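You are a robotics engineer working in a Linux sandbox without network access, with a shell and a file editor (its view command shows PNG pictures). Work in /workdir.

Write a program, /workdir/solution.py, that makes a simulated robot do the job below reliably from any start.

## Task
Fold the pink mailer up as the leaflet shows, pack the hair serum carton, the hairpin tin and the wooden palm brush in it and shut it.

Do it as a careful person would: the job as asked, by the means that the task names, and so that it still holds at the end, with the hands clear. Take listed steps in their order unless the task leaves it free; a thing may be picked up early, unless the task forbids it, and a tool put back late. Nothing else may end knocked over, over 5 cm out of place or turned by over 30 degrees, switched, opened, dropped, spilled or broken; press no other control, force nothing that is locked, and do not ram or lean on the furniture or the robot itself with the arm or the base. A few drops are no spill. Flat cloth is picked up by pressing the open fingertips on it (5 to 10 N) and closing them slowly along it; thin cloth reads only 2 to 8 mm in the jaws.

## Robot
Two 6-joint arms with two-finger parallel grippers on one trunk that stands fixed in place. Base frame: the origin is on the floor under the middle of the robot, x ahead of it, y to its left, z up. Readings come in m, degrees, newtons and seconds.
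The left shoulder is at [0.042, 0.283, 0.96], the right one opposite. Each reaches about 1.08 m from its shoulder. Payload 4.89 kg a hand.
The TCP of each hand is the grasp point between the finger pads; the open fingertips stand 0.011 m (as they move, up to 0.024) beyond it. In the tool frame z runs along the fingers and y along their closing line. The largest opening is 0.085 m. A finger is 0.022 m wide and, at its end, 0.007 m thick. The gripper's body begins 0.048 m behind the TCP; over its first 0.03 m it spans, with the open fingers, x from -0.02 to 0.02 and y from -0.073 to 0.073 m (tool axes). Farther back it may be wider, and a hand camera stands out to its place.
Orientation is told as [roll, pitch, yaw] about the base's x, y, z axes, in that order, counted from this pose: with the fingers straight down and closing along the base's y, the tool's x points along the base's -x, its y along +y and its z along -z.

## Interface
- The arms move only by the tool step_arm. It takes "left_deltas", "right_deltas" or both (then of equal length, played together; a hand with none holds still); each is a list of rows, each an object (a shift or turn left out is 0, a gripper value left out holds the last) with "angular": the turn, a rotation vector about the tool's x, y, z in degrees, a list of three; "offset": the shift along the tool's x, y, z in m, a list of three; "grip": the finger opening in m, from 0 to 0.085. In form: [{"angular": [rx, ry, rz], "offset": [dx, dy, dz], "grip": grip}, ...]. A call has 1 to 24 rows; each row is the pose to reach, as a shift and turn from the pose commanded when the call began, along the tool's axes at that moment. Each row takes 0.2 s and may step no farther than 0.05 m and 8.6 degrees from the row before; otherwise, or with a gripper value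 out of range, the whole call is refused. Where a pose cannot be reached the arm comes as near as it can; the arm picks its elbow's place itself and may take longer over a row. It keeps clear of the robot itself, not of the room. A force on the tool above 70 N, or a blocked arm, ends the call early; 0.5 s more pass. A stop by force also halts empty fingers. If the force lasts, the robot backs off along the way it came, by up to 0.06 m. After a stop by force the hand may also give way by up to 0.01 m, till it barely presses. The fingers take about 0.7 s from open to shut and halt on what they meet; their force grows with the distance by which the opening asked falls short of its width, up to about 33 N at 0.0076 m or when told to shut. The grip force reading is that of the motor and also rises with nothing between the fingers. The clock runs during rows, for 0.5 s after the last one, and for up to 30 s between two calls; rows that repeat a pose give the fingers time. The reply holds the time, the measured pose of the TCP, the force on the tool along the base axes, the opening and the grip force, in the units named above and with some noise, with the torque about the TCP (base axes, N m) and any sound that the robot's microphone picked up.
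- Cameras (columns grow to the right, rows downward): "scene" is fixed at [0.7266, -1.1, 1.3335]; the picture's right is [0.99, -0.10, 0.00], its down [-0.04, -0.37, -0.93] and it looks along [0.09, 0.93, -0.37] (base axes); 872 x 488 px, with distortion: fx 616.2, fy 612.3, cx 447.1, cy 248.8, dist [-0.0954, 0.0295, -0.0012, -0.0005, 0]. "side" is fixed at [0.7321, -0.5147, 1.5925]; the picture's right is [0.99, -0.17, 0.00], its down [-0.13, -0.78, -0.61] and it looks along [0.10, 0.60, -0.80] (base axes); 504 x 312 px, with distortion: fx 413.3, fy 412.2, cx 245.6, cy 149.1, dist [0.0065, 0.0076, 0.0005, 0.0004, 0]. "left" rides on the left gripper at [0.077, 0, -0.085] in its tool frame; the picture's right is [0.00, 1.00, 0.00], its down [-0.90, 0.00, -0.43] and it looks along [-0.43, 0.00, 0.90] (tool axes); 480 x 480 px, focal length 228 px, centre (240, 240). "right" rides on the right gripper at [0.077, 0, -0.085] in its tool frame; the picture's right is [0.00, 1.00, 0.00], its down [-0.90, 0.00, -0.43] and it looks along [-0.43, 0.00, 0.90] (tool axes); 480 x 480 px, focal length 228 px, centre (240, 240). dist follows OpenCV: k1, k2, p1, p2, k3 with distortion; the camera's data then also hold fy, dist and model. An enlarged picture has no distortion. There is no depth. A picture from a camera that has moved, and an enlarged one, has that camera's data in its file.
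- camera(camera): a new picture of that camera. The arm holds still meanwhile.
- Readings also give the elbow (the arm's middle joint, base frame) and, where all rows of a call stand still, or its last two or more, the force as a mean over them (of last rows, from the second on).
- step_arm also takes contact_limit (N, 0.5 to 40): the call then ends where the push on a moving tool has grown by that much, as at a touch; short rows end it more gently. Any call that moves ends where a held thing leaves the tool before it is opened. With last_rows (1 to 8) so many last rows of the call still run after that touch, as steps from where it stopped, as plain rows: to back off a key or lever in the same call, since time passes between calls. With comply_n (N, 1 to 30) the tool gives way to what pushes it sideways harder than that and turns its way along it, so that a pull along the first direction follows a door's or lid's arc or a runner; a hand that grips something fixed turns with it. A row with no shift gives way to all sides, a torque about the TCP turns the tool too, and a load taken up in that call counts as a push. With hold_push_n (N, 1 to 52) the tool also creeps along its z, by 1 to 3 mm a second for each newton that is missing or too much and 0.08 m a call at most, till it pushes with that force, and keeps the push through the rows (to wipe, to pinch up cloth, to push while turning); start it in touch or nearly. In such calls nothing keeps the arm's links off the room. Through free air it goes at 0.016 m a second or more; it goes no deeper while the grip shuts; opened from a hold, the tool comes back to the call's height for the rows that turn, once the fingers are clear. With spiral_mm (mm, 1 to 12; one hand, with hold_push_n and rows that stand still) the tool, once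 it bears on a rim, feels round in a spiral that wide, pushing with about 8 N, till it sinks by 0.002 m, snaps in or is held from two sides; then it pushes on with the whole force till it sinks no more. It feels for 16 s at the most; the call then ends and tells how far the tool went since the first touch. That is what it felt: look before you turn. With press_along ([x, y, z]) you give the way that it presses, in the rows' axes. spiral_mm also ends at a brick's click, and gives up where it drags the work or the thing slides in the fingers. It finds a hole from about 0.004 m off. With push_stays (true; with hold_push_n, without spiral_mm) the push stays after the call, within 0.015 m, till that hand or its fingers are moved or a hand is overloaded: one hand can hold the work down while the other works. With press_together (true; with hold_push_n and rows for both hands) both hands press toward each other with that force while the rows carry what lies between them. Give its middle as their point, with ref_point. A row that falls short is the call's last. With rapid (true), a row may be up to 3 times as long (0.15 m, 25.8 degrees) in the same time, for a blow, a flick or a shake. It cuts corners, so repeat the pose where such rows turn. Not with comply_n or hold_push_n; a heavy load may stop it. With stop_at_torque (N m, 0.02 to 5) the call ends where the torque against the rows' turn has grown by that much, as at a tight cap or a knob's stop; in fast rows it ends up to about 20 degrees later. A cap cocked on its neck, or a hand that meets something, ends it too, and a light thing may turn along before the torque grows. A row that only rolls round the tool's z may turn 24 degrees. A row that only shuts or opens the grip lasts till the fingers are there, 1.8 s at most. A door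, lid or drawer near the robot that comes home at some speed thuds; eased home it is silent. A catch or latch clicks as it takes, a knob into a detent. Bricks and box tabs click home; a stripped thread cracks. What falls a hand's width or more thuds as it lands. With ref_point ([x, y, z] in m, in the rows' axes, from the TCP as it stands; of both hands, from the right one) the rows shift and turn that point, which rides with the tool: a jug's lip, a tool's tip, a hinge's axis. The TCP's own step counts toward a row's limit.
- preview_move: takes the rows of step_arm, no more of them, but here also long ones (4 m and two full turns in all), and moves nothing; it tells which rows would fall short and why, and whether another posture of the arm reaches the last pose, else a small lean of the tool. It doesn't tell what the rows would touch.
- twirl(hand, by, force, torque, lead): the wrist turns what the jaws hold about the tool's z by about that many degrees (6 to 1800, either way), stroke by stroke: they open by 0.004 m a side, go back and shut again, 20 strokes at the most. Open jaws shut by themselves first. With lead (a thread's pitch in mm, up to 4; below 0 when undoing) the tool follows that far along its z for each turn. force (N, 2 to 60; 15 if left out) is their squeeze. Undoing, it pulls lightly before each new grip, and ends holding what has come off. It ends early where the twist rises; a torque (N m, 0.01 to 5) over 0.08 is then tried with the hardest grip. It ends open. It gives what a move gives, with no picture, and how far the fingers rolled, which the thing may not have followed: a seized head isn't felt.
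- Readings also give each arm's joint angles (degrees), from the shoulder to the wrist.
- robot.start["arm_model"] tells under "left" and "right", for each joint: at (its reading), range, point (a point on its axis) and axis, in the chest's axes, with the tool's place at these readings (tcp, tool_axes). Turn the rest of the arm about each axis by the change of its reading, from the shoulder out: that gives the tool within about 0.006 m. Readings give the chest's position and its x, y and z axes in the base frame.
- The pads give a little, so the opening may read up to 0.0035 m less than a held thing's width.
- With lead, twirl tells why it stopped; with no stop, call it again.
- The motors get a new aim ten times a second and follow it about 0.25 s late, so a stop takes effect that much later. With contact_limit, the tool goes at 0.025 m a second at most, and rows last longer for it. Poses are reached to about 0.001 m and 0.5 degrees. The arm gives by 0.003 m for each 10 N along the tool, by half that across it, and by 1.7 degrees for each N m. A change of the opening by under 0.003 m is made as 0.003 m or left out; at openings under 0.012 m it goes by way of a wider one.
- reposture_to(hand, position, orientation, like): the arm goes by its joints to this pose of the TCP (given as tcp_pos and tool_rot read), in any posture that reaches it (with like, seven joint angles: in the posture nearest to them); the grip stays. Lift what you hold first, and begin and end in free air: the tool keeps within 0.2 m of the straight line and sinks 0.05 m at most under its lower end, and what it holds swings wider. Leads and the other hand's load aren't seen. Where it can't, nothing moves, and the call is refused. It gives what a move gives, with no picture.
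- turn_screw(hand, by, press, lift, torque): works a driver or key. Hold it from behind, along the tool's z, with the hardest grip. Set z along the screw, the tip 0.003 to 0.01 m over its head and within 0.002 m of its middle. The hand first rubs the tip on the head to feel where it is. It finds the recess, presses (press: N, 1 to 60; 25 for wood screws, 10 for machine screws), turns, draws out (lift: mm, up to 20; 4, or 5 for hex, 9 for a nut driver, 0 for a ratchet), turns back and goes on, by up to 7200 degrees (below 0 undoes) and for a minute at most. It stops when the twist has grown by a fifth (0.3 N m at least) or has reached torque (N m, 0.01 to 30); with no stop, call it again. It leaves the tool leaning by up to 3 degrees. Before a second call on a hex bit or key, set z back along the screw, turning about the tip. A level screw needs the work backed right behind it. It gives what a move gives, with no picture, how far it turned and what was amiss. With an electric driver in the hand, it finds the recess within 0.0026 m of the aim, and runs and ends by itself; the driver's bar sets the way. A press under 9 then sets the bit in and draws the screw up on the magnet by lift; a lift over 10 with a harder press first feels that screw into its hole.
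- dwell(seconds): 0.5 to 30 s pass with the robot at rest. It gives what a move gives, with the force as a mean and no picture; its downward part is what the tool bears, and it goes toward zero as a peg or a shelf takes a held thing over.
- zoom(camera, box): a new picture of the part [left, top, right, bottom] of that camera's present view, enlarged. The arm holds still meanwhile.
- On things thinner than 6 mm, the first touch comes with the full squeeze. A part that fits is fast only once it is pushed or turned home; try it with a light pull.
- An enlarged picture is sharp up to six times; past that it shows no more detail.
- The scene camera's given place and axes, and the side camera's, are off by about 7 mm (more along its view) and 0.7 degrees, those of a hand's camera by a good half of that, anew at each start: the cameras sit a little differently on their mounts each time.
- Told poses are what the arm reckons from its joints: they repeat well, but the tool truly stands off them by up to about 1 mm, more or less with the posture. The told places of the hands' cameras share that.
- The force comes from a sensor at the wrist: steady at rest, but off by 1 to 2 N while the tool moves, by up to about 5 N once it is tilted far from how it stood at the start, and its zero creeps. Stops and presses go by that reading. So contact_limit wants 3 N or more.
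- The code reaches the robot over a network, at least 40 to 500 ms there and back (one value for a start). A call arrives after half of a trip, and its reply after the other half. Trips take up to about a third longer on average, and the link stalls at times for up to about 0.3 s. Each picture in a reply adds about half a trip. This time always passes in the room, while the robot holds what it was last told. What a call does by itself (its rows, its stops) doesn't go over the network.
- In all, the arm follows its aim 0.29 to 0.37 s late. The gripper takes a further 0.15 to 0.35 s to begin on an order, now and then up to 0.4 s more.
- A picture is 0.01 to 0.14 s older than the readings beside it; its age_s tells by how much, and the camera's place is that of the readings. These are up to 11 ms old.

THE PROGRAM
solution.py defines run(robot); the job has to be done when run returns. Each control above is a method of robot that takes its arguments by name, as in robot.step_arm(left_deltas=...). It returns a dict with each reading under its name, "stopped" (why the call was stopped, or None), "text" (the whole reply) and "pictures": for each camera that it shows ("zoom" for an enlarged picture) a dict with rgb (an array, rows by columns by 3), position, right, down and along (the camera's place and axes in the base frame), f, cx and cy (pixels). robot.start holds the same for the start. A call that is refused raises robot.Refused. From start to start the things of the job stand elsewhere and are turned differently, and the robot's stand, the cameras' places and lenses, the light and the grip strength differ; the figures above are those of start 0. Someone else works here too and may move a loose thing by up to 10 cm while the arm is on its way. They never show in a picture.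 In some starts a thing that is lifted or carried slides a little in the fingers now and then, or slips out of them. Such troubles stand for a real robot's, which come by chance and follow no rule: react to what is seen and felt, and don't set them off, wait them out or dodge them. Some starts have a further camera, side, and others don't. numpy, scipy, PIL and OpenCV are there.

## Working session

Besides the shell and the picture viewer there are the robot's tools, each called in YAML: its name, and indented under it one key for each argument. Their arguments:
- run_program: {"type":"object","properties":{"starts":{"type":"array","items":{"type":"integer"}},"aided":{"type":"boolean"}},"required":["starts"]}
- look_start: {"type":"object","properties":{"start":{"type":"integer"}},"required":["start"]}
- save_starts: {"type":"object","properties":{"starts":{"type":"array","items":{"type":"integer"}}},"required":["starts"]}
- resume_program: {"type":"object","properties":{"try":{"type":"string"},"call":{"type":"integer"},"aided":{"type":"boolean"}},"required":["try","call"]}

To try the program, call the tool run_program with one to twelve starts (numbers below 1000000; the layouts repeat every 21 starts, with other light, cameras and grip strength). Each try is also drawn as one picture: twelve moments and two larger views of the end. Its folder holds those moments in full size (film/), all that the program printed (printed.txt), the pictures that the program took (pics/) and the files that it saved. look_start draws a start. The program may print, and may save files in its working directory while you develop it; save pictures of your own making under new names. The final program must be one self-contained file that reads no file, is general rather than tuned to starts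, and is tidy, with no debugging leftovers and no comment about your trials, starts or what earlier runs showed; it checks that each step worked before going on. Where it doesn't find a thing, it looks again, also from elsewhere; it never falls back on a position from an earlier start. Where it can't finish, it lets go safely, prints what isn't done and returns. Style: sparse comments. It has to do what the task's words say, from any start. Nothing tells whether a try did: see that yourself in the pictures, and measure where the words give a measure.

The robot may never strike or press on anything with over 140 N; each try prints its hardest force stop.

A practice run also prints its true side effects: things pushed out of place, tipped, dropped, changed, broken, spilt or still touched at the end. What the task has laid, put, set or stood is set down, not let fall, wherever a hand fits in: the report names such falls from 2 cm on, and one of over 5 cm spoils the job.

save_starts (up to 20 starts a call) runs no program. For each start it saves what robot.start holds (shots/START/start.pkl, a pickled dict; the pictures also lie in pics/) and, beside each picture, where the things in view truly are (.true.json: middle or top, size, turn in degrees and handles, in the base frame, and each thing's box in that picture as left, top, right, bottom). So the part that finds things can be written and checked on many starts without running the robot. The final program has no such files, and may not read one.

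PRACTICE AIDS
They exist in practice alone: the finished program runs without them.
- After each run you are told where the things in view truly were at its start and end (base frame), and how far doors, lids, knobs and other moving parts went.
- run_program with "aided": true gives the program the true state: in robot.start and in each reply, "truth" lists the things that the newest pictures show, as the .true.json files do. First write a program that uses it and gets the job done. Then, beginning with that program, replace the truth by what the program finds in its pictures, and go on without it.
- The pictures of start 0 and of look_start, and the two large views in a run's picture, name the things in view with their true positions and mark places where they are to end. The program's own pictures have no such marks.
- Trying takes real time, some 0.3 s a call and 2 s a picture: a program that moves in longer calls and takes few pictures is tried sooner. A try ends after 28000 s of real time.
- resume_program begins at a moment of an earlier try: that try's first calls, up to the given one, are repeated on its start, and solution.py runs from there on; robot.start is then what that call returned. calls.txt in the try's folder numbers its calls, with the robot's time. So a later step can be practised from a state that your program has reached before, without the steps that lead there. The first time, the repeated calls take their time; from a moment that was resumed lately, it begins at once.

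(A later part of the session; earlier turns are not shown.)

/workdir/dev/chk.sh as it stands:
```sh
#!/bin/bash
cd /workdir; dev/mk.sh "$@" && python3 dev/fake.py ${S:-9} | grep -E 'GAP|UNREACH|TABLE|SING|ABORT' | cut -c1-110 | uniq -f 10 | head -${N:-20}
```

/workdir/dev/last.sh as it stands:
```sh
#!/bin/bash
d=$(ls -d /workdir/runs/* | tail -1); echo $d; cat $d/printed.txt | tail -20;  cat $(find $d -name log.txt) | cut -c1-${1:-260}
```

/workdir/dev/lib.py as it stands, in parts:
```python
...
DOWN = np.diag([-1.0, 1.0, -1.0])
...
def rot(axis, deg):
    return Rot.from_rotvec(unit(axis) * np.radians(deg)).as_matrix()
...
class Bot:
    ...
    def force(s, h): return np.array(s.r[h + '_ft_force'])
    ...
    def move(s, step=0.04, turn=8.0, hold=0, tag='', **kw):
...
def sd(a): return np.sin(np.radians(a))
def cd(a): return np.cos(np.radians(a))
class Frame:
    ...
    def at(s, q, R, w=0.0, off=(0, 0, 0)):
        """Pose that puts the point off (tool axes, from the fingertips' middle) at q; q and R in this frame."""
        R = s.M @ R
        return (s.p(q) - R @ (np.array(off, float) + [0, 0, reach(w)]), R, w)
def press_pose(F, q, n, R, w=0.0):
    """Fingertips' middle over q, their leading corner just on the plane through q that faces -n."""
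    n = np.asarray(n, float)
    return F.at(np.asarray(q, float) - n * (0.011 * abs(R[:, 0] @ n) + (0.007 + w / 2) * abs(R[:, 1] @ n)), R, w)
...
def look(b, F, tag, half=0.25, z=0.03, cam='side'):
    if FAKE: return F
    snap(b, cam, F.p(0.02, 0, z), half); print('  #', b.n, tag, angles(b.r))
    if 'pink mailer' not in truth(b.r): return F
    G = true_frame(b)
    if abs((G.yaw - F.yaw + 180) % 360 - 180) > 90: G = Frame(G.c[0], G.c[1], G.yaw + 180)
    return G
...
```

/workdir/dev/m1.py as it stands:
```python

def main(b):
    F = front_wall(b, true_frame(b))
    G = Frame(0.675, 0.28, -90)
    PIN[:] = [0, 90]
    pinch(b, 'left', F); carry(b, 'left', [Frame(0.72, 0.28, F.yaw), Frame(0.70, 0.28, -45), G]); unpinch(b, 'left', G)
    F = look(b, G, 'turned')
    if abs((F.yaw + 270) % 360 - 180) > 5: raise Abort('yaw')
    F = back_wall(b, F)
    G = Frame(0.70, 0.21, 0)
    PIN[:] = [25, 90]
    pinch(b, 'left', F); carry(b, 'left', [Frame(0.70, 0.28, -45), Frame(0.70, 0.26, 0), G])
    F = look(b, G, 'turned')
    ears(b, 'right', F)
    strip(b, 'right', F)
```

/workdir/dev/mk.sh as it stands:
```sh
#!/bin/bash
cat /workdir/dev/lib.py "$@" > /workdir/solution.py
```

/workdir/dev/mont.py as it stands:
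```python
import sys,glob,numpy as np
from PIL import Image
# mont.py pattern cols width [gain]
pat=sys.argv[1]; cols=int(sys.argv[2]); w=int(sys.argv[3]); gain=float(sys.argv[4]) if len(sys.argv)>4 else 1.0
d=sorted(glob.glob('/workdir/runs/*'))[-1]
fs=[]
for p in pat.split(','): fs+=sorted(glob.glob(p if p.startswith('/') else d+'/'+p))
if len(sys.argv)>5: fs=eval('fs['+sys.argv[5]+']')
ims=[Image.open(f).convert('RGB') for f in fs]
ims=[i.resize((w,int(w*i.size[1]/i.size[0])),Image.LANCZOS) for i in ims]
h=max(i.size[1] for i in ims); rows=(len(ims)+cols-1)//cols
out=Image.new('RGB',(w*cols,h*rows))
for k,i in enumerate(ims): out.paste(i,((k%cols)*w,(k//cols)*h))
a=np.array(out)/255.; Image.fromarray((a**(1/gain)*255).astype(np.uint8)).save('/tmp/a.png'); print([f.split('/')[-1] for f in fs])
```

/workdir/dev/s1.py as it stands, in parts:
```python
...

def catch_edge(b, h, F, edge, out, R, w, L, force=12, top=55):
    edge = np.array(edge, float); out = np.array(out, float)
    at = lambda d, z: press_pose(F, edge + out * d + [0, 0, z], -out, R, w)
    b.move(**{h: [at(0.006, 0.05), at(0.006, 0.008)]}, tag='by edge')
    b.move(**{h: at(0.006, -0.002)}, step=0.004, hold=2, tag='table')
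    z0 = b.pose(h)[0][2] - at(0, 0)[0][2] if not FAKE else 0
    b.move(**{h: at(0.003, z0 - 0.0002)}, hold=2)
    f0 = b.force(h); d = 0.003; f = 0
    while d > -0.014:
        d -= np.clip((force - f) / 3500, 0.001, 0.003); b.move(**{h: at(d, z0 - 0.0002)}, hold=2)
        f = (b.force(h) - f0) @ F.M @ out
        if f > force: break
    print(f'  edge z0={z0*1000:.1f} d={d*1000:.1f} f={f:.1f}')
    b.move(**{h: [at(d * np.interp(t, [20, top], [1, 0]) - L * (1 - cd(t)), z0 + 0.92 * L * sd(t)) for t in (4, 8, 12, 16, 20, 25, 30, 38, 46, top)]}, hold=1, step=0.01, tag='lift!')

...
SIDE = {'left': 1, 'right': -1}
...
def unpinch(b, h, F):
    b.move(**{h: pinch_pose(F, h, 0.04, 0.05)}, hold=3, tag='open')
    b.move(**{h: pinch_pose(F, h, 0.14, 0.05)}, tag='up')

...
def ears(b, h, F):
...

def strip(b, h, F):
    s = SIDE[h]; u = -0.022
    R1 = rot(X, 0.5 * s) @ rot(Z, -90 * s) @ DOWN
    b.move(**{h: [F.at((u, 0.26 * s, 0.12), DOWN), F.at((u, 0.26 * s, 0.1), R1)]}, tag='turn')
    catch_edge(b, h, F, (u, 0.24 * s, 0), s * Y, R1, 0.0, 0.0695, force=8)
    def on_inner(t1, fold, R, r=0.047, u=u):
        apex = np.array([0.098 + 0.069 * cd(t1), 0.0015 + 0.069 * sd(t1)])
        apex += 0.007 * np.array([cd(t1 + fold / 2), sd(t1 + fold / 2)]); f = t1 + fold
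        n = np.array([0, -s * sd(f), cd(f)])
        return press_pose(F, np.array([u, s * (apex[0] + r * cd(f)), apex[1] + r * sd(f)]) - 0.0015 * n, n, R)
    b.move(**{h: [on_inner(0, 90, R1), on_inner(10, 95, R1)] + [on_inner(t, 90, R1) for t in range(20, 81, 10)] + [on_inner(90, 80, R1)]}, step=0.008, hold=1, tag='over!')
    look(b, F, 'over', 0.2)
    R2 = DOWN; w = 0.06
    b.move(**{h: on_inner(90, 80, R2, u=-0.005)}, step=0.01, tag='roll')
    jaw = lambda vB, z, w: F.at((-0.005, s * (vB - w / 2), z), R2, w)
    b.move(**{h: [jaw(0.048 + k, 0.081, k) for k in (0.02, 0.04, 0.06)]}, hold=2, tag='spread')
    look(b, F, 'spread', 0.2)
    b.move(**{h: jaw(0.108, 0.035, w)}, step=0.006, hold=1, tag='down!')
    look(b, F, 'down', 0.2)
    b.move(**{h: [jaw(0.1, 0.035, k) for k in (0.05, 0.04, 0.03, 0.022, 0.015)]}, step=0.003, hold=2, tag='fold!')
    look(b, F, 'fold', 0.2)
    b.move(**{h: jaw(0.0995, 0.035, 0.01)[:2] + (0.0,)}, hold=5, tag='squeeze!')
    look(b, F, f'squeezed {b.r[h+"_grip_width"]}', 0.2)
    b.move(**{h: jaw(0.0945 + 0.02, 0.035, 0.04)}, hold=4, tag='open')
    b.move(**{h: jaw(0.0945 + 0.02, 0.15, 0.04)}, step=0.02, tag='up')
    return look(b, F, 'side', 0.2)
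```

```bash
cd /workdir && dev/last.sh 200 && python3 dev/mont.py 'pics/*zoom.png' 3 560 1.3 6:15
```

```text
/workdir/runs/021_start9
  edge z0=-0.1 d=-7.9 f=13.6
[12] lift! |r F=[-8 -1  4] e=3,0d   
[13] 160! |r F=[-13   0  11] e=7,0d   
  # 14 at 160 bw=0 fw=151 lbe=0 lfe=-41 low=0 l=-0 rbe=0 rfe=-41 riw=-0 row=0 rwt=-0 M=[0.78, 0.173, 0.741] -9.0 tilt 0
  # 18 front up bw=0 fw=91 lbe=0 lfe=-28 low=0 l=-0 rbe=0 rfe=-28 rlw=0 row=0 rwt=-0 M=[0.778, 0.173, 0.742] -9.0 tilt 0
  # 25 turned bw=0 fw=90 lbe=0 lfe=-28 liw=-0 low=0 lwt=-0 rbe=0 rfe=-28 row=0 rwt=-0 M=[0.675, 0.279, 0.741] -90.0 tilt 0
[27] press! |l F=[-1 -2 29] e=13,0d   
[29] fold! |r F=[-1 -5  1]   
[30] fold! |r F=[ -7 -15  17] e=10,0d   
  # 31 at 165 bw=149 fw=80 lbe=-35 lfe=-28 llw=0 l=-62 rbe=-35 rfe=-28 rlw=1 row=-1 rwt=-0 M=[0.677, 0.281, 0.741] 269.0 tilt 0
[34] up |l F=[0 0 0] e=130,4d stopped in row 4 (left hand): the held thing left the tool; the commanded pose is now the   
  # 36 free bw=83 fw=80 lbe=-22 lfe=-28 llw=0 l=-34 rbe=-22 rfe=-28 rlw=1 row=-1 tf=0 M=[0.677, 0.28, 0.741] 269.0 tilt 0
  # 41 turned bw=81 fw=90 lbe=-22 lfe=-28 liw=-0 llw=0 low=0 lwt=-0 l=-34 rfe=-28 row=0 M=[0.7, 0.211, 0.742] 0.0 tilt 0
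[43] ear! |r F=[ 0 -1  2]   
[44] ear! |r F=[ 0 -1  2]   
  # 45 ear bw=79 fw=90 lbe=-22 lfe=-28 low=0 lwt=-0 rbe=-22 rfe=148 riw=-0 row=0 rwt=-0 M=[0.7, 0.211, 0.742] 0.0 tilt 0
[48] ear! |r F=[-1 -1  3]   
[49] ear! |r F=[-1 -1  3]   
  # 50 ear bw=82 fw=90 lbe=-22 lfe=-28 low=0 rbe=143 rfe=86 riw=-0 rlw=1 row=0 rwt=-0 M=[0.7, 0.211, 0.742] 0.0 tilt 0
  # 52 ears bw=80 fw=90 lbe=-22 lfe=-28 low=0 rbe=81 rfe=84 riw=-0 rlw=1 row=0 rwt=-0 M=[0.7, 0.211, 0.742] 0.0 tilt 0
  edge z0=0.0 d=-4.5 f=8.4
[63] lift! |r F=[ 1 -6  5] e=2,0d   
[64] over! |r F=[ 0 -1  1]   
[65] over! |r F=[ 0 -1  1]   
  # 66 over bw=79 fw=90 lbe=-22 lfe=-28 low=0 l=-34 rbe=90 rfe=90 riw=73 row=90 rwt=10 M=[0.7, 0.211, 0.742] 0.0 tilt 0
  # 69 spread bw=79 fw=90 lfe=-28 low=0 l=-34 rbe=88 rfe=89 riw=83 rlw=1 row=86 rwt=10 M=[0.7, 0.211, 0.742] 0.0 tilt 0
[70] down! |r F=[0 0 2]   
  # 71 down bw=79 fw=90 lbe=-21 lfe=-28 low=0 rbe=90 rfe=90 riw=121 rlw=1 row=90 rwt=10 M=[0.7, 0.211, 0.742] 0.0 tilt 0
[72] fold! |r F=[-1  1  0]   
  # 73 fold bw=79 fw=90 lbe=-21 lfe=-28 low=0 rbe=90 rfe=91 riw=124 rlw=1 row=90 rwt=44 M=[0.7, 0.211, 0.742] 0.0 tilt 0
[74] squeeze! |r F=[ 0 -2  0]   
  # 75 squeezed 0.0091 bw=79 fw=90 lbe=-21 lfe=-28 low=0 rbe=90 rfe=90 riw=122 rlw=1 row=90 rwt=58 M=[0.7, 0.211, 0.742] 0.0 tilt 0
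  # 78 side bw=79 fw=89 lbe=-21 lfe=-28 low=0 lwt=-0 rbe=81 rfe=86 riw=72 rlw=1 rwt=30 M=[0.7, 0.211, 0.742] 0.0 tilt 0
['066_zoom.png', '072_zoom.png', '074_zoom.png', '091_zoom.png', '095_zoom.png', '097_zoom.png', '099_zoom.png', '102_zoom.png', '105_zoom.png']
```

View /tmp/a.png

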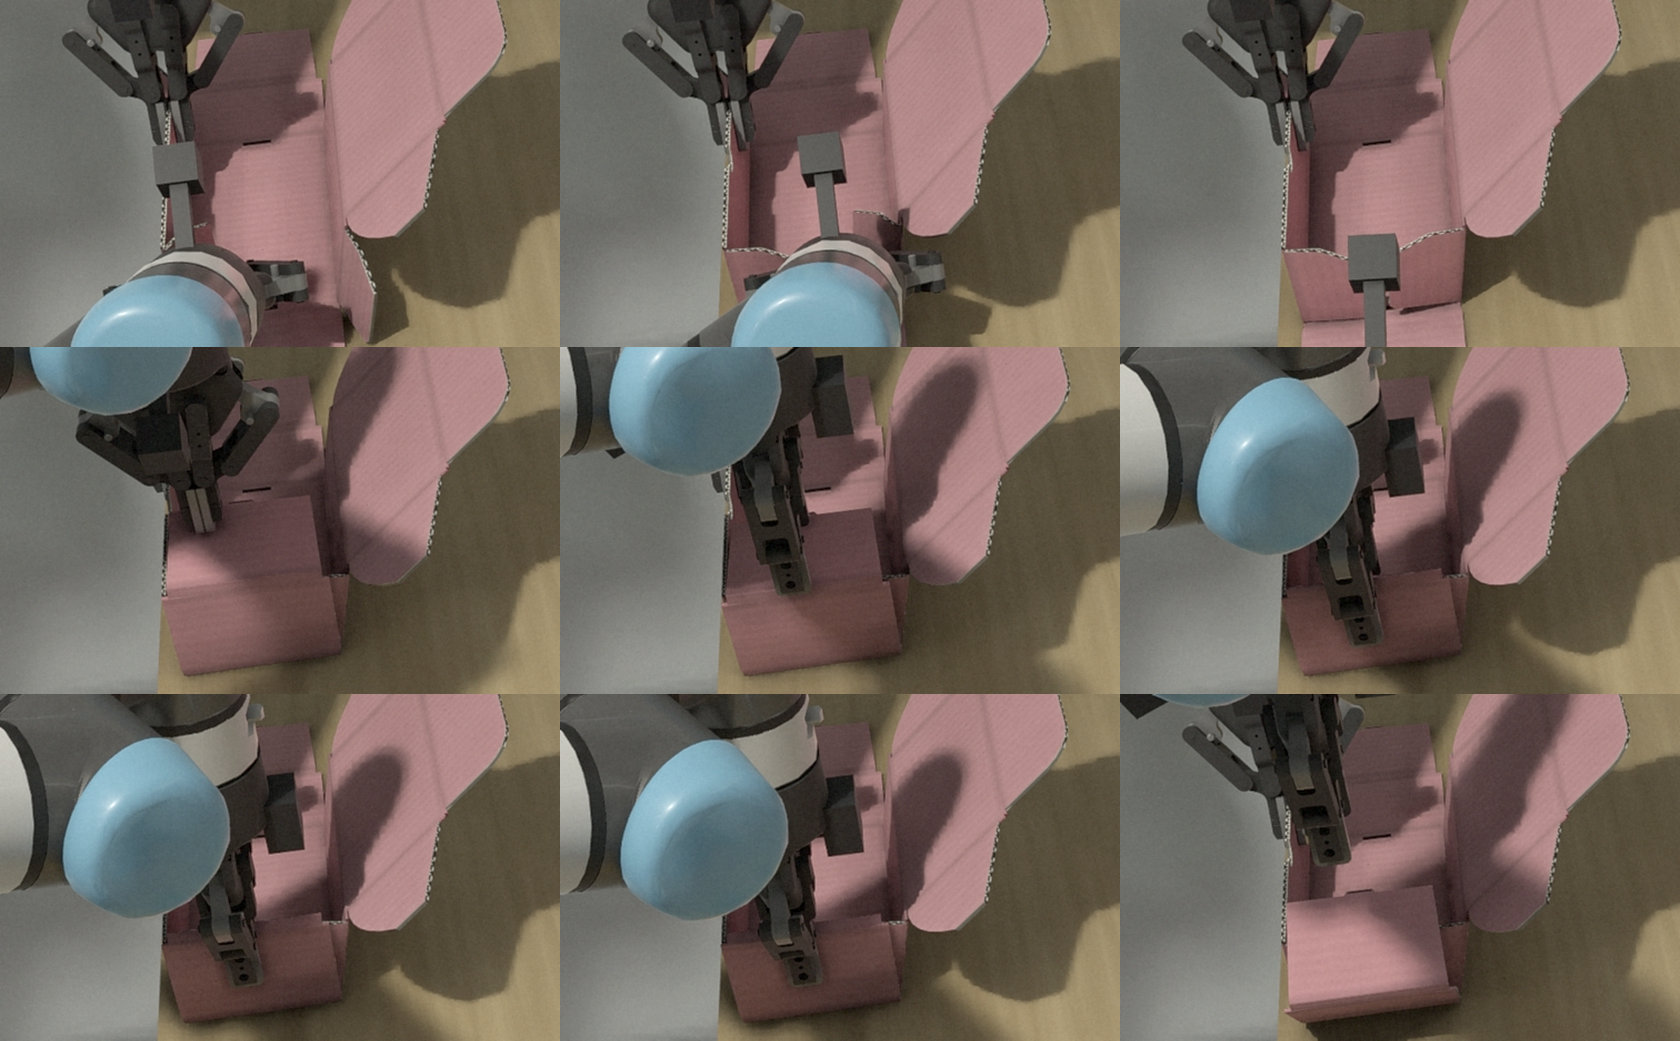

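```bash
cd /workdir && python3 - <<'E'
s=open('dev/s1.py').read()
old=s[s.index('def strip'):]
new='''def strip(b, h, F, straight):
    s = SIDE[h]; u = -0.022
    R1 = rot(X, 0.5 * s) @ rot(Z, -90 * s) @ DOWN
    b.move(**{h: [F.at((u, 0.26 * s, 0.12), DOWN), F.at((u, 0.26 * s, 0.1), R1)]}, tag='turn')
    def on_inner(t1, fold, R, r=0.047, u=u):
        apex = np.array([0.098 + 0.069 * cd(t1), 0.0015 + 0.069 * sd(t1)])
        apex += 0.007 * np.array([cd(t1 + min(fold, 100)), sd(t1 + min(fold, 100))]) if straight else 0.007 * np.array([cd(t1 + fold / 2), sd(t1 + fold / 2)])
        f = t1 + fold
        n = np.array([0, -s * sd(f), cd(f)])
        return press_pose(F, np.array([u, s * (apex[0] + r * cd(f)), apex[1] + r * sd(f)]) - 0.0015 * n, n, R)
    if straight:
        catch_edge(b, h, F, (u, 0.24 * s, 0), s * Y, R1, 0.0, 0.142, force=4, top=46, taper=(8, 30), k=0.95)
        look(b, F, 'lifted', 0.2)
        b.move(**{h: [on_inner(t, 0, R1, 0.04) for t in (70, 80, 90)] + [on_inner(90, t, R1, 0.04) for t in range(10, 81, 10)]}, step=0.008, hold=1, tag='over!')
    else:
        catch_edge(b, h, F, (u, 0.24 * s, 0), s * Y, R1, 0.0, 0.0695, force=8)
        b.move(**{h: [on_inner(0, 90, R1), on_inner(10, 95, R1)] + [on_inner(t, 90, R1) for t in range(20, 81, 10)] + [on_inner(90, 80, R1)]}, step=0.008, hold=1, tag='over!')
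    look(b, F, 'over', 0.2)
    R2 = DOWN; w = 0.06
    b.move(**{h: on_inner(90, 80, R2, u=-0.005)}, step=0.01, tag='roll')
    jaw = lambda vB, z, w, u=-0.005, t=0: F.at((u, s * (vB - w / 2), z), rot(Y, -t) @ R2, w)
    b.move(**{h: [jaw(0.048 + k, 0.081, k) for k in (0.02, 0.04, 0.06)]}, hold=2, tag='spread')
    b.move(**{h: jaw(0.108, 0.035, w)}, step=0.006, hold=1, tag='down!')
    look(b, F, 'down', 0.2)
    b.move(**{h: [jaw(0.1, 0.035, k) for k in (0.05, 0.04, 0.03, 0.022, 0.015, 0.012)]}, step=0.003, hold=2, tag='fold!')
    look(b, F, f'fold {b.r[h+"_grip_width"]}', 0.2)
    if not straight:
        b.move(**{h: jaw(0.1003, 0.035, 0.012, 0.02, 25)}, step=0.005, turn=4, hold=1, tag='tilt!')
        for z in (0.028, 0.024, 0.02, 0.016, 0.012, 0.009):
            b.move(**{h: jaw(0.1003, z, 0.012, 0.02, 25)}, step=0.002, hold=2, tag=f'z {z}!')
            if b.force(h)[2] > 22: break
        look(b, F, 'pressed', 0.2)
    p, R = b.cmd[h]
    b.move(**{h: (p, R, 0.0)}, hold=5, tag='squeeze!')
    look(b, F, f'squeezed {b.r[h+"_grip_width"]}', 0.2)
    b.move(**{h: jaw(0.0945 + 0.02, 0.035, 0.04)}, hold=4, tag='open')
    return look(b, F, 'side', 0.2)

def hold_side(F, h, z=0.04, w=0.0):
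    s = SIDE[h]
    return F.at((-0.005, s * 0.0945, z), DOWN, 0.0)[:2] + (w,)
'''
s=s.replace(old,new)
s=s.replace("force=12, top=55):","force=12, top=55, taper=None, k=0.92):").replace("np.interp(t, [20, top], [1, 0]) - L * (1 - cd(t)), z0 + 0.92 * L * sd(t)) for t in (4, 8, 12, 16, 20, 25, 30, 38, 46, top)]","np.interp(t, taper or [20, top], [1, 0]) - L * (1 - cd(t)), z0 + k * L * sd(t)) for t in (4, 8, 12, 16, 20, 25, 30, 38, 46, top)]")
open('dev/s1.py','w').write(s)
m=open('dev/m1.py').read()
m=m.replace("    strip(b, 'right', F)\n","""    strip(b, 'right', F, False)
    b.move(right=hold_side(F, 'right'), hold=4, tag='hold')
    unpinch(b, 'left', F)
    b.move(left=F.at((0, 0.2, 0.16), DOWN, 0.0), tag='turn')
    ears(b, 'left', F)
    strip(b, 'left', F, True)
""")
open('dev/m1.py','w').write(m)
E
dev/chk.sh dev/s1.py dev/m1.py
```

```text
[57] over! |r F=[0 0 0] q=[ 34  58  46 103  90 -56]  GAP 0.020 cam-w3  
[58] roll |r F=[0 0 0] q=[ 34  60  42 102  90  34]  GAP 0.021 cam-w3  
```

run_program:
  starts: [9]
  aided: true

```text
start 9: the program ran to its end; ended at 327 s after 126 calls; force stops 0; side effects: gift box right side is still touched; gift box right inner is still touched; picture: runs/022_start9/film.png
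truly, at the start (base frame, m): pink mailer middle [0.776, 0.173, 0.741], turned -99.0 degrees; hair serum carton middle [0.838, -0.153, 0.757], turned -85.0 degrees; pink mailer inside top [0.78, 0.172, 0.743], turned -99.0 degrees; hairpin tin middle [0.754, -0.167, 0.756], turned -78.0 degrees; wooden palm brush middle [0.922, -0.14, 0.757], turned -75.0 degrees; pink mailer left front ear middle [0.712, 0.302, 0.741], turned to -0.0 degrees (shut 90.0, open 0.0); pink mailer front wall middle [0.691, 0.187, 0.741], turned to 0.0 degrees (shut 90.0, open 0.0); pink mailer left outer wall middle [0.798, 0.304, 0.741], turned to -0.0 degrees (shut 90.0, open 0.0); goods board middle [0.838, -0.153, 0.744], turned -81.0 degrees; pink mailer left wall top middle [0.804, 0.341, 0.741], turned to -0.0 degrees (shut 90.0, open 0.0); pink mailer left inner wall middle [0.81, 0.378, 0.741], turned to -0.0 degrees (shut 90.0, open 0.0); pink mailer left back ear middle [0.878, 0.275, 0.741], turned to 0.0 degrees (shut 90.0, open 0.0); pink mailer back wall middle [0.861, 0.158, 0.741], turned to -0.0 degrees (shut 90.0, open 0.0); pink mailer right inner wall middle [0.742, -0.032, 0.741], turned to -0.0 degrees (shut 90.0, open 0.0); pink mailer right front ear middle [0.673, 0.07, 0.741], turned to -0.0 degrees (shut 90.0, open 0.0); hair towel middle [0.989, -0.393, 0.758], its own corners [[0.944, -0.27, 0.744], [1.063, -0.308, 0.743], [1.13, -0.418, 0.743], [0.932, -0.479, 0.743]], 34% lying open
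truly, at the end (base frame, m): pink mailer middle [0.705, 0.21, 0.742], turned -90.0 degrees; hair serum carton middle [0.838, -0.153, 0.757], turned -85.0 degrees; pink mailer inside top [0.709, 0.21, 0.744], turned -90.0 degrees; hairpin tin middle [0.754, -0.167, 0.756], turned -78.0 degrees; wooden palm brush middle [0.922, -0.14, 0.757], turned -75.0 degrees; pink mailer right wall top middle [0.705, 0.115, 0.813], turned to 59.8 degrees (shut 90.0, open 0.0); pink mailer right inner wall middle [0.705, 0.118, 0.781], turned to 119.8 degrees (shut 90.0, open 0.0); pink mailer right outer wall middle [0.705, 0.112, 0.777], turned to 90.4 degrees (shut 90.0, open 0.0); pink mailer left front ear middle [0.676, 0.307, 0.776], turned to 85.5 degrees (shut 90.0, open 0.0); pink mailer right front ear middle [0.676, 0.115, 0.776], turned to 89.9 degrees (shut 90.0, open 0.0); pink mailer left back ear middle [0.742, 0.31, 0.779], turned to 77.4 degrees (shut 90.0, open 0.0); pink mailer right back ear middle [0.741, 0.115, 0.779], turned to 89.9 degrees (shut 90.0, open 0.0); pink mailer left outer wall middle [0.706, 0.343, 0.742], turned to 0.2 degrees (shut 90.0, open 0.0); pink mailer left wall top middle [0.706, 0.381, 0.742], turned to -0.2 degrees (shut 90.0, open 0.0); pink mailer front wall middle [0.653, 0.21, 0.777], turned to 88.5 degrees (shut 90.0, open 0.0); pink mailer back wall middle [0.763, 0.21, 0.776], turned to 79.0 degrees (shut 90.0, open 0.0)
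truly, parts that move: pink mailer left front ear turns from 90 (shut) to 0 (open) degrees: -0 at the start, -52.2 to 150.7 on the way, 85.5 at the end; pink mailer front wall turns from 90 (shut) to 0 (open) degrees: 0 at the start, 0 to 153.3 on the way, 88.5 at the end; pink mailer left outer wall turns from 90 (shut) to 0 (open) degrees: -0 at the start, -0 to 0.6 on the way, 0.2 at the end; pink mailer left wall top turns from 90 (shut) to 0 (open) degrees: -0 at the start, -0.2 to 0.1 on the way, -0.2 at the end; pink mailer left inner wall turns from 90 (shut) to 0 (open) degrees: -0 at the start, -0 to -0 on the way, 0 at the end; pink mailer left back ear turns from 90 (shut) to 0 (open) degrees: 0 at the start, -36.5 to 136.9 on the way, 77.4 at the end; pink mailer back wall turns from 90 (shut) to 0 (open) degrees: -0 at the start, -0 to 149.1 on the way, 79 at the end; pink mailer right inner wall turns from 90 (shut) to 0 (open) degrees: -0 at the start, -0 to 123 on the way, 119.8 at the end
```

```bash
cd /workdir && dev/last.sh 200 | tail -n +22 && python3 dev/mont.py 'pics/*zoom.png' 3 560 1.3 11:20
```

```text
  edge z0=0.1 d=-3.8 f=8.1
[63] lift! |r F=[ 0 -5  4] e=3,1d   
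[64] over! |r F=[ 0 -1  1]   
[65] over! |r F=[ 0 -1  1]   
  # 66 over bw=77 fw=90 lbe=-18 lfe=-28 low=0 l=-34 rbe=90 rfe=90 riw=74 row=90 rwt=9 M=[0.7, 0.209, 0.742] 0.0 tilt 0
[69] down! |r F=[0 0 2]   
  # 70 down bw=77 fw=90 lbe=-18 lfe=-28 low=0 rbe=89 rfe=89 riw=120 rlw=1 row=89 rwt=10 M=[0.7, 0.209, 0.742] 0.0 tilt 0
[71] fold! |r F=[-1  1  0]   
  # 72 fold 0.0133 bw=77 fw=90 lbe=-18 lfe=-28 low=0 rbe=90 rfe=91 riw=122 rlw=1 row=90 rwt=50 M=[0.7, 0.209, 0.742] 0.0 tilt 0
[73] tilt! |r F=[0 2 0] e=8,11d stopped in row 5 (right hand): the held thing left the tool; the commanded pose is now the  
[74] tilt! |r F=[-4  3 -1]   
[75] z 0.028! |r F=[-2  3  2]   
[76] z 0.024! |r F=[-1  2  2]   
[77] z 0.02! |r F=[-1  2  2]   
[78] z 0.016! |r F=[-1  2  1]   
[79] z 0.012! |r F=[-2  1  5] e=2,0d   
[80] z 0.009! |r F=[-3  1  9] e=5,0d   
  # 81 pressed bw=78 fw=89 lbe=-18 lfe=-28 low=0 rbe=90 rfe=90 riw=121 rlw=1 row=90 rwt=56 M=[0.704, 0.21, 0.742] 1.0 tilt 0
[82] squeeze! |r F=[-3  0 10] e=5,0d   
  # 83 squeezed 0.0091 bw=78 fw=89 lbe=-18 lfe=-28 low=0 rbe=90 rfe=90 riw=121 rlw=1 row=90 rwt=58 M=[0.704, 0.21, 0.742] 1.0 tilt 0
  # 85 side bw=78 fw=89 lbe=-18 lfe=-28 low=0 rbe=89 rfe=89 riw=112 rlw=1 row=89 rwt=42 M=[0.704, 0.21, 0.742] 1.0 tilt 0
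[91] ear! |l F=[ 4 -1 -1] e=3,1d   
[92] ear! |l F=[ 4 -1 -1] e=3,1d   
  # 93 ear fw=88 lbe=-18 lfe=150 low=0 lwt=-0 rbe=90 rfe=90 riw=120 rlw=1 row=90 rwt=59 M=[0.704, 0.21, 0.742] 0.0 tilt 0
[96] ear! |l F=[ 1  0 -1] e=4,1d   
[97] ear! |l F=[ 1  0 -1] e=4,1d   
  # 98 ear bw=79 fw=88 lbe=137 lfe=87 low=0 lwt=-0 rbe=90 rfe=90 riw=120 row=90 rwt=60 M=[0.706, 0.21, 0.743] 0.0 tilt 0
  # 100 ears fw=88 lbe=78 liw=-0 low=0 lwt=-0 rbe=90 rfe=90 riw=120 rlw=1 row=90 rwt=60 M=[0.705, 0.21, 0.742] 0.0 tilt 0
  edge z0=0.8 d=-1.2 f=4.8
[110] lift! |l F=[0 0 0]   
  # 111 lifted bw=79 fw=88 lfe=86 liw=0 lwt=-0 rbe=90 rfe=90 riw=120 rlw=1 row=90 rwt=60 M=[0.705, 0.21, 0.742] 0.0 tilt 0
[112] over! |l F=[-1  0  0]   
[113] over! |l F=[ 1 -1  1]   
  # 114 over bw=79 fw=88 lbe=77 lfe=86 low=0 rbe=90 rfe=90 riw=120 rlw=1 row=90 rwt=60 M=[0.705, 0.21, 0.742] 0.0 tilt 0
[117] down! |l F=[0 0 0] e=3,1d   
  # 118 down bw=79 fw=88 lbe=77 lfe=86 low=0 lwt=-0 rbe=90 rfe=90 riw=120 row=90 rwt=60 M=[0.705, 0.21, 0.742] 0.0 tilt 0
[119] fold! |l F=[-1  0  0] e=2,1d   
  # 120 fold 0.0115 bw=79 fw=88 lbe=77 lfe=86 low=0 lwt=-0 rbe=90 rfe=90 riw=120 row=90 rwt=60 M=[0.705, 0.21, 0.742] 0.0 tilt 0
[121] squeeze! |l F=[-1  2  1] e=3,1d   
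  # 122 squeezed 0.0032 bw=79 fw=88 lbe=77 lfe=90 low=0 lwt=-0 rbe=90 rfe=90 riw=120 row=90 rwt=60 M=[0.705, 0.209, 0.742] 0.0 tilt 0
  # 124 side bw=79 fw=88 lbe=77 lfe=86 low=0 lwt=-0 rbe=90 rfe=90 riw=120 row=90 rwt=60 M=[0.705, 0.21, 0.742] 0.0 tilt 0
['098_zoom.png', '109_zoom.png', '111_zoom.png', '113_zoom.png', '123_zoom.png', '129_zoom.png', '131_zoom.png', '143_zoom.png', '147_zoom.png']
```

View /tmp/a.png

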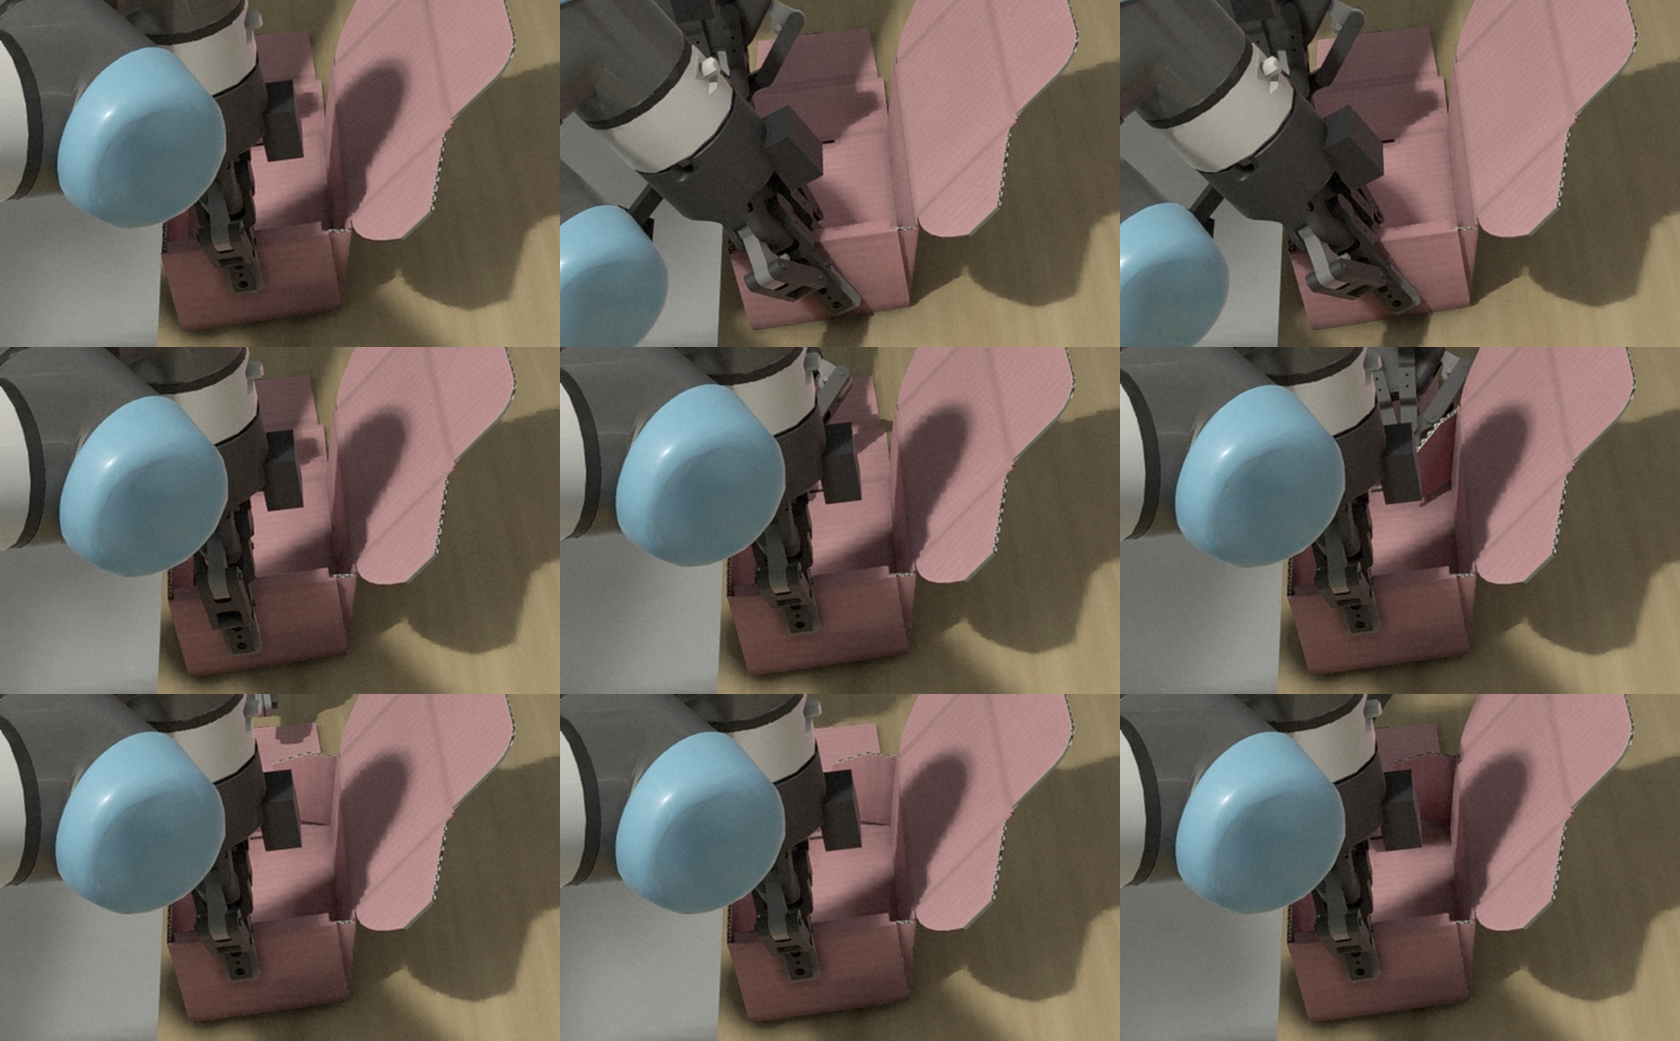

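```bash
cd /workdir && python3 - <<'E'
s=open('dev/s1.py').read()
old=s[s.index('def strip'):s.index('def hold_side')]
new='''def strip(b, h, F):
    s = SIDE[h]; u = -0.022
    R1 = rot(X, 0.5 * s) @ rot(Z, -90 * s) @ DOWN
    b.move(**{h: [F.at((u, 0.26 * s, 0.12), DOWN), F.at((u, 0.26 * s, 0.1), R1)]}, tag='turn')
    def on_inner(t1, fold, R, r=0.047, u=u):
        f = t1 + fold
        apex = np.array([0.098 + 0.069 * cd(t1), 0.0015 + 0.069 * sd(t1)]) + 0.007 * np.array([cd(t1 + 10), sd(t1 + 10)])
        n = np.array([0, -s * sd(f), cd(f)])
        return press_pose(F, np.array([u, s * (apex[0] + r * cd(f)), apex[1] + r * sd(f)]) - 0.0015 * n, n, R)
    catch_edge(b, h, F, (u, 0.24 * s, 0), s * Y, R1, 0.0, 0.0695, force=8)
    b.move(**{h: [on_inner(0, 90, R1), on_inner(10, 95, R1)] + [on_inner(t, 90, R1) for t in range(20, 81, 10)] + [on_inner(90, 85, R1)]}, step=0.008, hold=1, tag='over')
    R2 = rot(Y, -32) @ DOWN; w = 0.06
    b.move(**{h: [on_inner(90, 85, DOWN, u=-0.005), on_inner(90, 85, R2, u=0.025)]}, step=0.01, tag='roll')
    jaw = lambda vB, z, w: F.at((0.03, s * (vB - w / 2), z), R2, w)
    b.move(**{h: [jaw(0.048 + k, 0.091, k) for k in (0.02, 0.04, 0.06)]}, hold=2, tag='spread')
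    look(b, F, 'spread', 0.2)
    b.move(**{h: jaw(0.108, 0.035, w)}, step=0.006, hold=1, tag='down!')
    b.move(**{h: [jaw(0.1003, 0.035, k) for k in (0.05, 0.04, 0.03, 0.022, 0.015, 0.012)]}, step=0.003, hold=2, tag='fold!')
    look(b, F, f'fold {b.r[h+"_grip_width"]}', 0.2)
    for z in (0.022, 0.018, 0.014, 0.01, 0.007, 0.004):
        b.move(**{h: jaw(0.1003, z, 0.012)}, step=0.002, hold=2, tag=f'z {z}!')
        if b.force(h)[2] > 12: look(b, F, 'pressed', 0.2)
        if b.force(h)[2] > 40: break
    p, R = b.cmd[h]
    b.move(**{h: (p, R, 0.0)}, hold=5, tag='squeeze!')
    look(b, F, f'squeezed {b.r[h+"_grip_width"]}', 0.2)
    b.move(**{h: (p, R, 0.04)}, hold=3, tag='open')
    b.move(**{h: jaw(0.0945 + 0.02, 0.11, 0.04)}, step=0.02, tag='up')
    return look(b, F, 'side', 0.2)

'''
open('dev/s1.py','w').write(s.replace(old,new))
m=open('dev/m1.py').read()
m=m[:m.index("    strip(b, 'right', F, False)")]+"    strip(b, 'right', F)\n"
open('dev/m1.py','w').write(m)
E
dev/chk.sh dev/s1.py dev/m1.py; grep -n "" runs/022_start9/calls.txt | sed -n '72,78p' | cut -c1-150
```

```text
[57] over |r F=[0 0 0] q=[ 34  58  47 104  90 -56]  GAP 0.022 cam-w3  
[58] roll |r F=[0 0 0] q=[ 38  54  67 147 109  34]  GAP 0.018 cam-w3  
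[59] spread |r F=[0 0 0] q=[ 36  52  71 150 108  32]  GAP 0.026 cam-w3  
72:72 205.2 s zoom
73:73 209.8 s step_arm
74:74 210.2 s zoom
75:75 212.7 s step_arm
76:76 214.8 s step_arm
77:77 217.2 s step_arm
78:78 219.1 s step_arm
```

run_program:
  starts: [9]
  aided: true

```text
start 9: the program crashed; ended at 222 s after 80 calls; force stops 0; side effects: gift box front is still touched; gift box right side is still touched; gift box right roll is still touched; gift box right inner is still touched; picture: runs/023_start9/film.png
truly, at the start (base frame, m): pink mailer middle [0.776, 0.173, 0.741], turned -99.0 degrees; hair serum carton middle [0.838, -0.153, 0.757], turned -85.0 degrees; pink mailer inside top [0.78, 0.172, 0.743], turned -99.0 degrees; hairpin tin middle [0.754, -0.167, 0.756], turned -78.0 degrees; wooden palm brush middle [0.922, -0.14, 0.757], turned -75.0 degrees; pink mailer left front ear middle [0.712, 0.302, 0.741], turned to -0.0 degrees (shut 90.0, open 0.0); pink mailer front wall middle [0.691, 0.187, 0.741], turned to 0.0 degrees (shut 90.0, open 0.0); pink mailer left outer wall middle [0.798, 0.304, 0.741], turned to -0.0 degrees (shut 90.0, open 0.0); goods board middle [0.838, -0.153, 0.744], turned -81.0 degrees; pink mailer left wall top middle [0.804, 0.341, 0.741], turned to -0.0 degrees (shut 90.0, open 0.0); pink mailer left inner wall middle [0.81, 0.378, 0.741], turned to -0.0 degrees (shut 90.0, open 0.0); pink mailer left back ear middle [0.878, 0.275, 0.741], turned to 0.0 degrees (shut 90.0, open 0.0); pink mailer back wall middle [0.861, 0.158, 0.741], turned to -0.0 degrees (shut 90.0, open 0.0); pink mailer right inner wall middle [0.742, -0.032, 0.741], turned to -0.0 degrees (shut 90.0, open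 0.0); pink mailer right front ear middle [0.673, 0.07, 0.741], turned to -0.0 degrees (shut 90.0, open 0.0); hair towel middle [0.989, -0.393, 0.758], its own corners [[0.944, -0.27, 0.744], [1.063, -0.308, 0.743], [1.13, -0.418, 0.743], [0.932, -0.479, 0.743]], 34% lying open
truly, at the end (base frame, m): pink mailer middle [0.699, 0.209, 0.742], turned -90.0 degrees; hair serum carton middle [0.838, -0.153, 0.757], turned -85.0 degrees; pink mailer inside top [0.703, 0.209, 0.743], turned -90.0 degrees; hairpin tin middle [0.754, -0.167, 0.756], turned -78.0 degrees; wooden palm brush middle [0.922, -0.14, 0.757], turned -75.0 degrees; pink mailer right back ear middle [0.735, 0.114, 0.778], turned to 89.9 degrees (shut 90.0, open 0.0); pink mailer right inner wall middle [0.699, 0.119, 0.781], turned to 119.0 degrees (shut 90.0, open 0.0); pink mailer right outer wall middle [0.699, 0.111, 0.776], turned to 90.3 degrees (shut 90.0, open 0.0); pink mailer right wall top middle [0.699, 0.114, 0.812], turned to 57.0 degrees (shut 90.0, open 0.0); pink mailer right front ear middle [0.671, 0.114, 0.774], turned to 89.8 degrees (shut 90.0, open 0.0); pink mailer left front ear middle [0.637, 0.324, 0.775], turned to -28.5 degrees (shut 90.0, open 0.0); pink mailer front wall middle [0.648, 0.209, 0.776], turned to 90.1 degrees (shut 90.0, open 0.0); pink mailer back wall middle [0.758, 0.209, 0.776], turned to 78.3 degrees (shut 90.0, open 0.0); pink mailer right lid wing middle [0.8, 0.097, 0.844], turned to 1.2 degrees (shut 90.0, open 0.0); pink mailer left outer wall middle [0.699, 0.342, 0.742], turned to 0.3 degrees (shut 90.0, open 0.0); pink mailer left back ear middle [0.765, 0.325, 0.772], turned to -21.2 degrees (shut 90.0, open 0.0)
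truly, parts that move: pink mailer left front ear turns from 90 (shut) to 0 (open) degrees: -0 at the start, -53.4 to -0 on the way, -28.5 at the end; pink mailer front wall turns from 90 (shut) to 0 (open) degrees: 0 at the start, 0 to 153.6 on the way, 90.1 at the end; pink mailer left outer wall turns from 90 (shut) to 0 (open) degrees: -0 at the start, -0 to 0.4 on the way, 0.3 at the end; pink mailer left wall top turns from 90 (shut) to 0 (open) degrees: -0 at the start, -0 to -0 on the way, -0 at the end; pink mailer left inner wall turns from 90 (shut) to 0 (open) degrees: -0 at the start, -0 to -0 on the way, -0 at the end; pink mailer left back ear turns from 90 (shut) to 0 (open) degrees: 0 at the start, -41.8 to 0.1 on the way, -21.2 at the end; pink mailer back wall turns from 90 (shut) to 0 (open) degrees: -0 at the start, -0 to 150.4 on the way, 78.3 at the end; pink mailer right inner wall turns from 90 (shut) to 0 (open) degrees: -0 at the start, -0 to 123.9 on the way, 119 at the end
Traceback (most recent call last):
  File "solution.py", line 110, in run
    try: main(b)
         ~~~~^^^
  File "solution.py", line 277, in main
    strip(b, 'right', F)
    ~~~~~^^^^^^^^^^^^^^^
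  File "solution.py", line 252, in strip
    if b.force(h)[2] > 40: break
       ~~~~~~~^^^
  File "solution.py", line 30, in force
    def force(s, h): return np.array(s.r[h + '_ft_force'])
                                     ~~~^^^^^^^^^^^^^^^^^
KeyError: 'right_ft_force'
```

```bash
cd /workdir && dev/last.sh 200 | tail -n +22 && python3 dev/mont.py 'pics/*zoom.png' 3 560 1.3 9:15
```

```text
[13] 160! |r F=[-13   0  11] e=6,0d   
  # 14 at 160 bw=0 fw=151 lbe=0 lfe=-42 low=0 l=-0 rbe=0 rfe=-42 riw=-0 row=0 rwt=-0 M=[0.78, 0.173, 0.741] -9.0 tilt 0
  # 18 front up bw=0 fw=91 lbe=0 lfe=-29 low=0 l=-0 rbe=0 rfe=-29 rlw=0 row=0 rwt=-0 M=[0.778, 0.173, 0.742] -9.0 tilt 0
  # 25 turned bw=-0 fw=90 lbe=0 lfe=-29 liw=-0 low=0 lwt=-0 rbe=0 rfe=-29 row=0 rwt=0 M=[0.675, 0.279, 0.742] -90.0 tilt 0
[27] press! |l F=[-3 -2 30] e=13,0d   
[29] fold! |r F=[-2 -6  2]   
[30] fold! |r F=[ -7 -14  17] e=10,0d   
  # 31 at 165 bw=149 fw=80 lbe=-34 lfe=-29 llw=0 l=-62 rbe=-34 rfe=-29 rlw=1 row=-1 rwt=0 M=[0.677, 0.282, 0.741] 269.0 tilt 0
[34] up |l F=[0 0 0] e=130,4d stopped in row 4 (left hand): the held thing left the tool; the commanded pose is now the   
  # 36 free bw=83 fw=80 lbe=-21 lfe=-29 llw=0 l=-34 rbe=-21 rfe=-29 rlw=1 row=-1 tf=0 M=[0.678, 0.281, 0.741] 269.0 tilt 0
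  # 41 turned bw=80 fw=90 lbe=-21 lfe=-29 liw=-0 llw=0 low=0 lwt=-0 l=-34 rfe=-29 row=0 M=[0.7, 0.209, 0.742] 0.0 tilt 0
[43] ear! |r F=[ 0 -1  3]   
[44] ear! |r F=[0 0 3]   
  # 45 ear bw=80 fw=90 lbe=-21 lfe=-29 low=0 lwt=-0 rbe=-21 rfe=148 riw=-0 row=0 rwt=-0 M=[0.699, 0.209, 0.742] 0.0 tilt 0
[48] ear! |r F=[-1 -1  3]   
[49] ear! |r F=[-1 -1  3]   
  # 50 ear bw=81 fw=90 lbe=-21 lfe=-29 low=0 rbe=143 rfe=88 riw=-0 rlw=1 row=0 rwt=-0 M=[0.7, 0.209, 0.742] 0.0 tilt 0
  # 52 ears bw=80 fw=90 lbe=-21 lfe=-29 low=0 rbe=81 rfe=84 riw=-0 rlw=1 row=0 rwt=-0 M=[0.7, 0.209, 0.742] 0.0 tilt 0
  edge z0=0.1 d=-4.5 f=9.5
[63] lift! |r F=[ 1 -7  7] e=2,1d   
  # 68 spread bw=78 fw=90 lfe=-29 low=0 l=-34 rbe=88 rfe=89 riw=83 rlw=1 row=83 rwt=8 M=[0.7, 0.209, 0.742] 0.0 tilt 0
[69] down! |r F=[-1 -1  2]   
[70] fold! |r F=[-1  0 -1] e=3,0d stopped in row 13 (right hand): the held thing left the tool; the commanded pose is now th  
[71] fold! |r F=[-1  0 -3]   
  # 72 fold 0.0133 bw=78 fw=90 lbe=-21 lfe=-29 low=0 rbe=90 rfe=90 riw=122 rlw=1 row=90 rwt=52 M=[0.699, 0.208, 0.743] 0.0 tilt 0
[73] z 0.022! |r F=[-1  0 -1] e=6,0d stopped in row 6 (right hand): the held thing left the tool; the commanded pose is now the  
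[74] z 0.022! |r F=[-2 -1  2] e=2,0d   
[75] z 0.018! |r F=[-2 -1  3] e=2,0d   
[76] z 0.014! |r F=[-3 -2  9] e=6,0d   
[77] z 0.01! |r F=[-3 -3 15] e=9,0d   
  # 78 pressed bw=78 fw=90 lbe=-21 lfe=-28 low=0 rbe=90 rfe=90 riw=119 rlw=1 row=90 rwt=57 M=[0.699, 0.209, 0.742] 0.0 tilt 0
['093_zoom.png', '098_zoom.png', '105_zoom.png']
```

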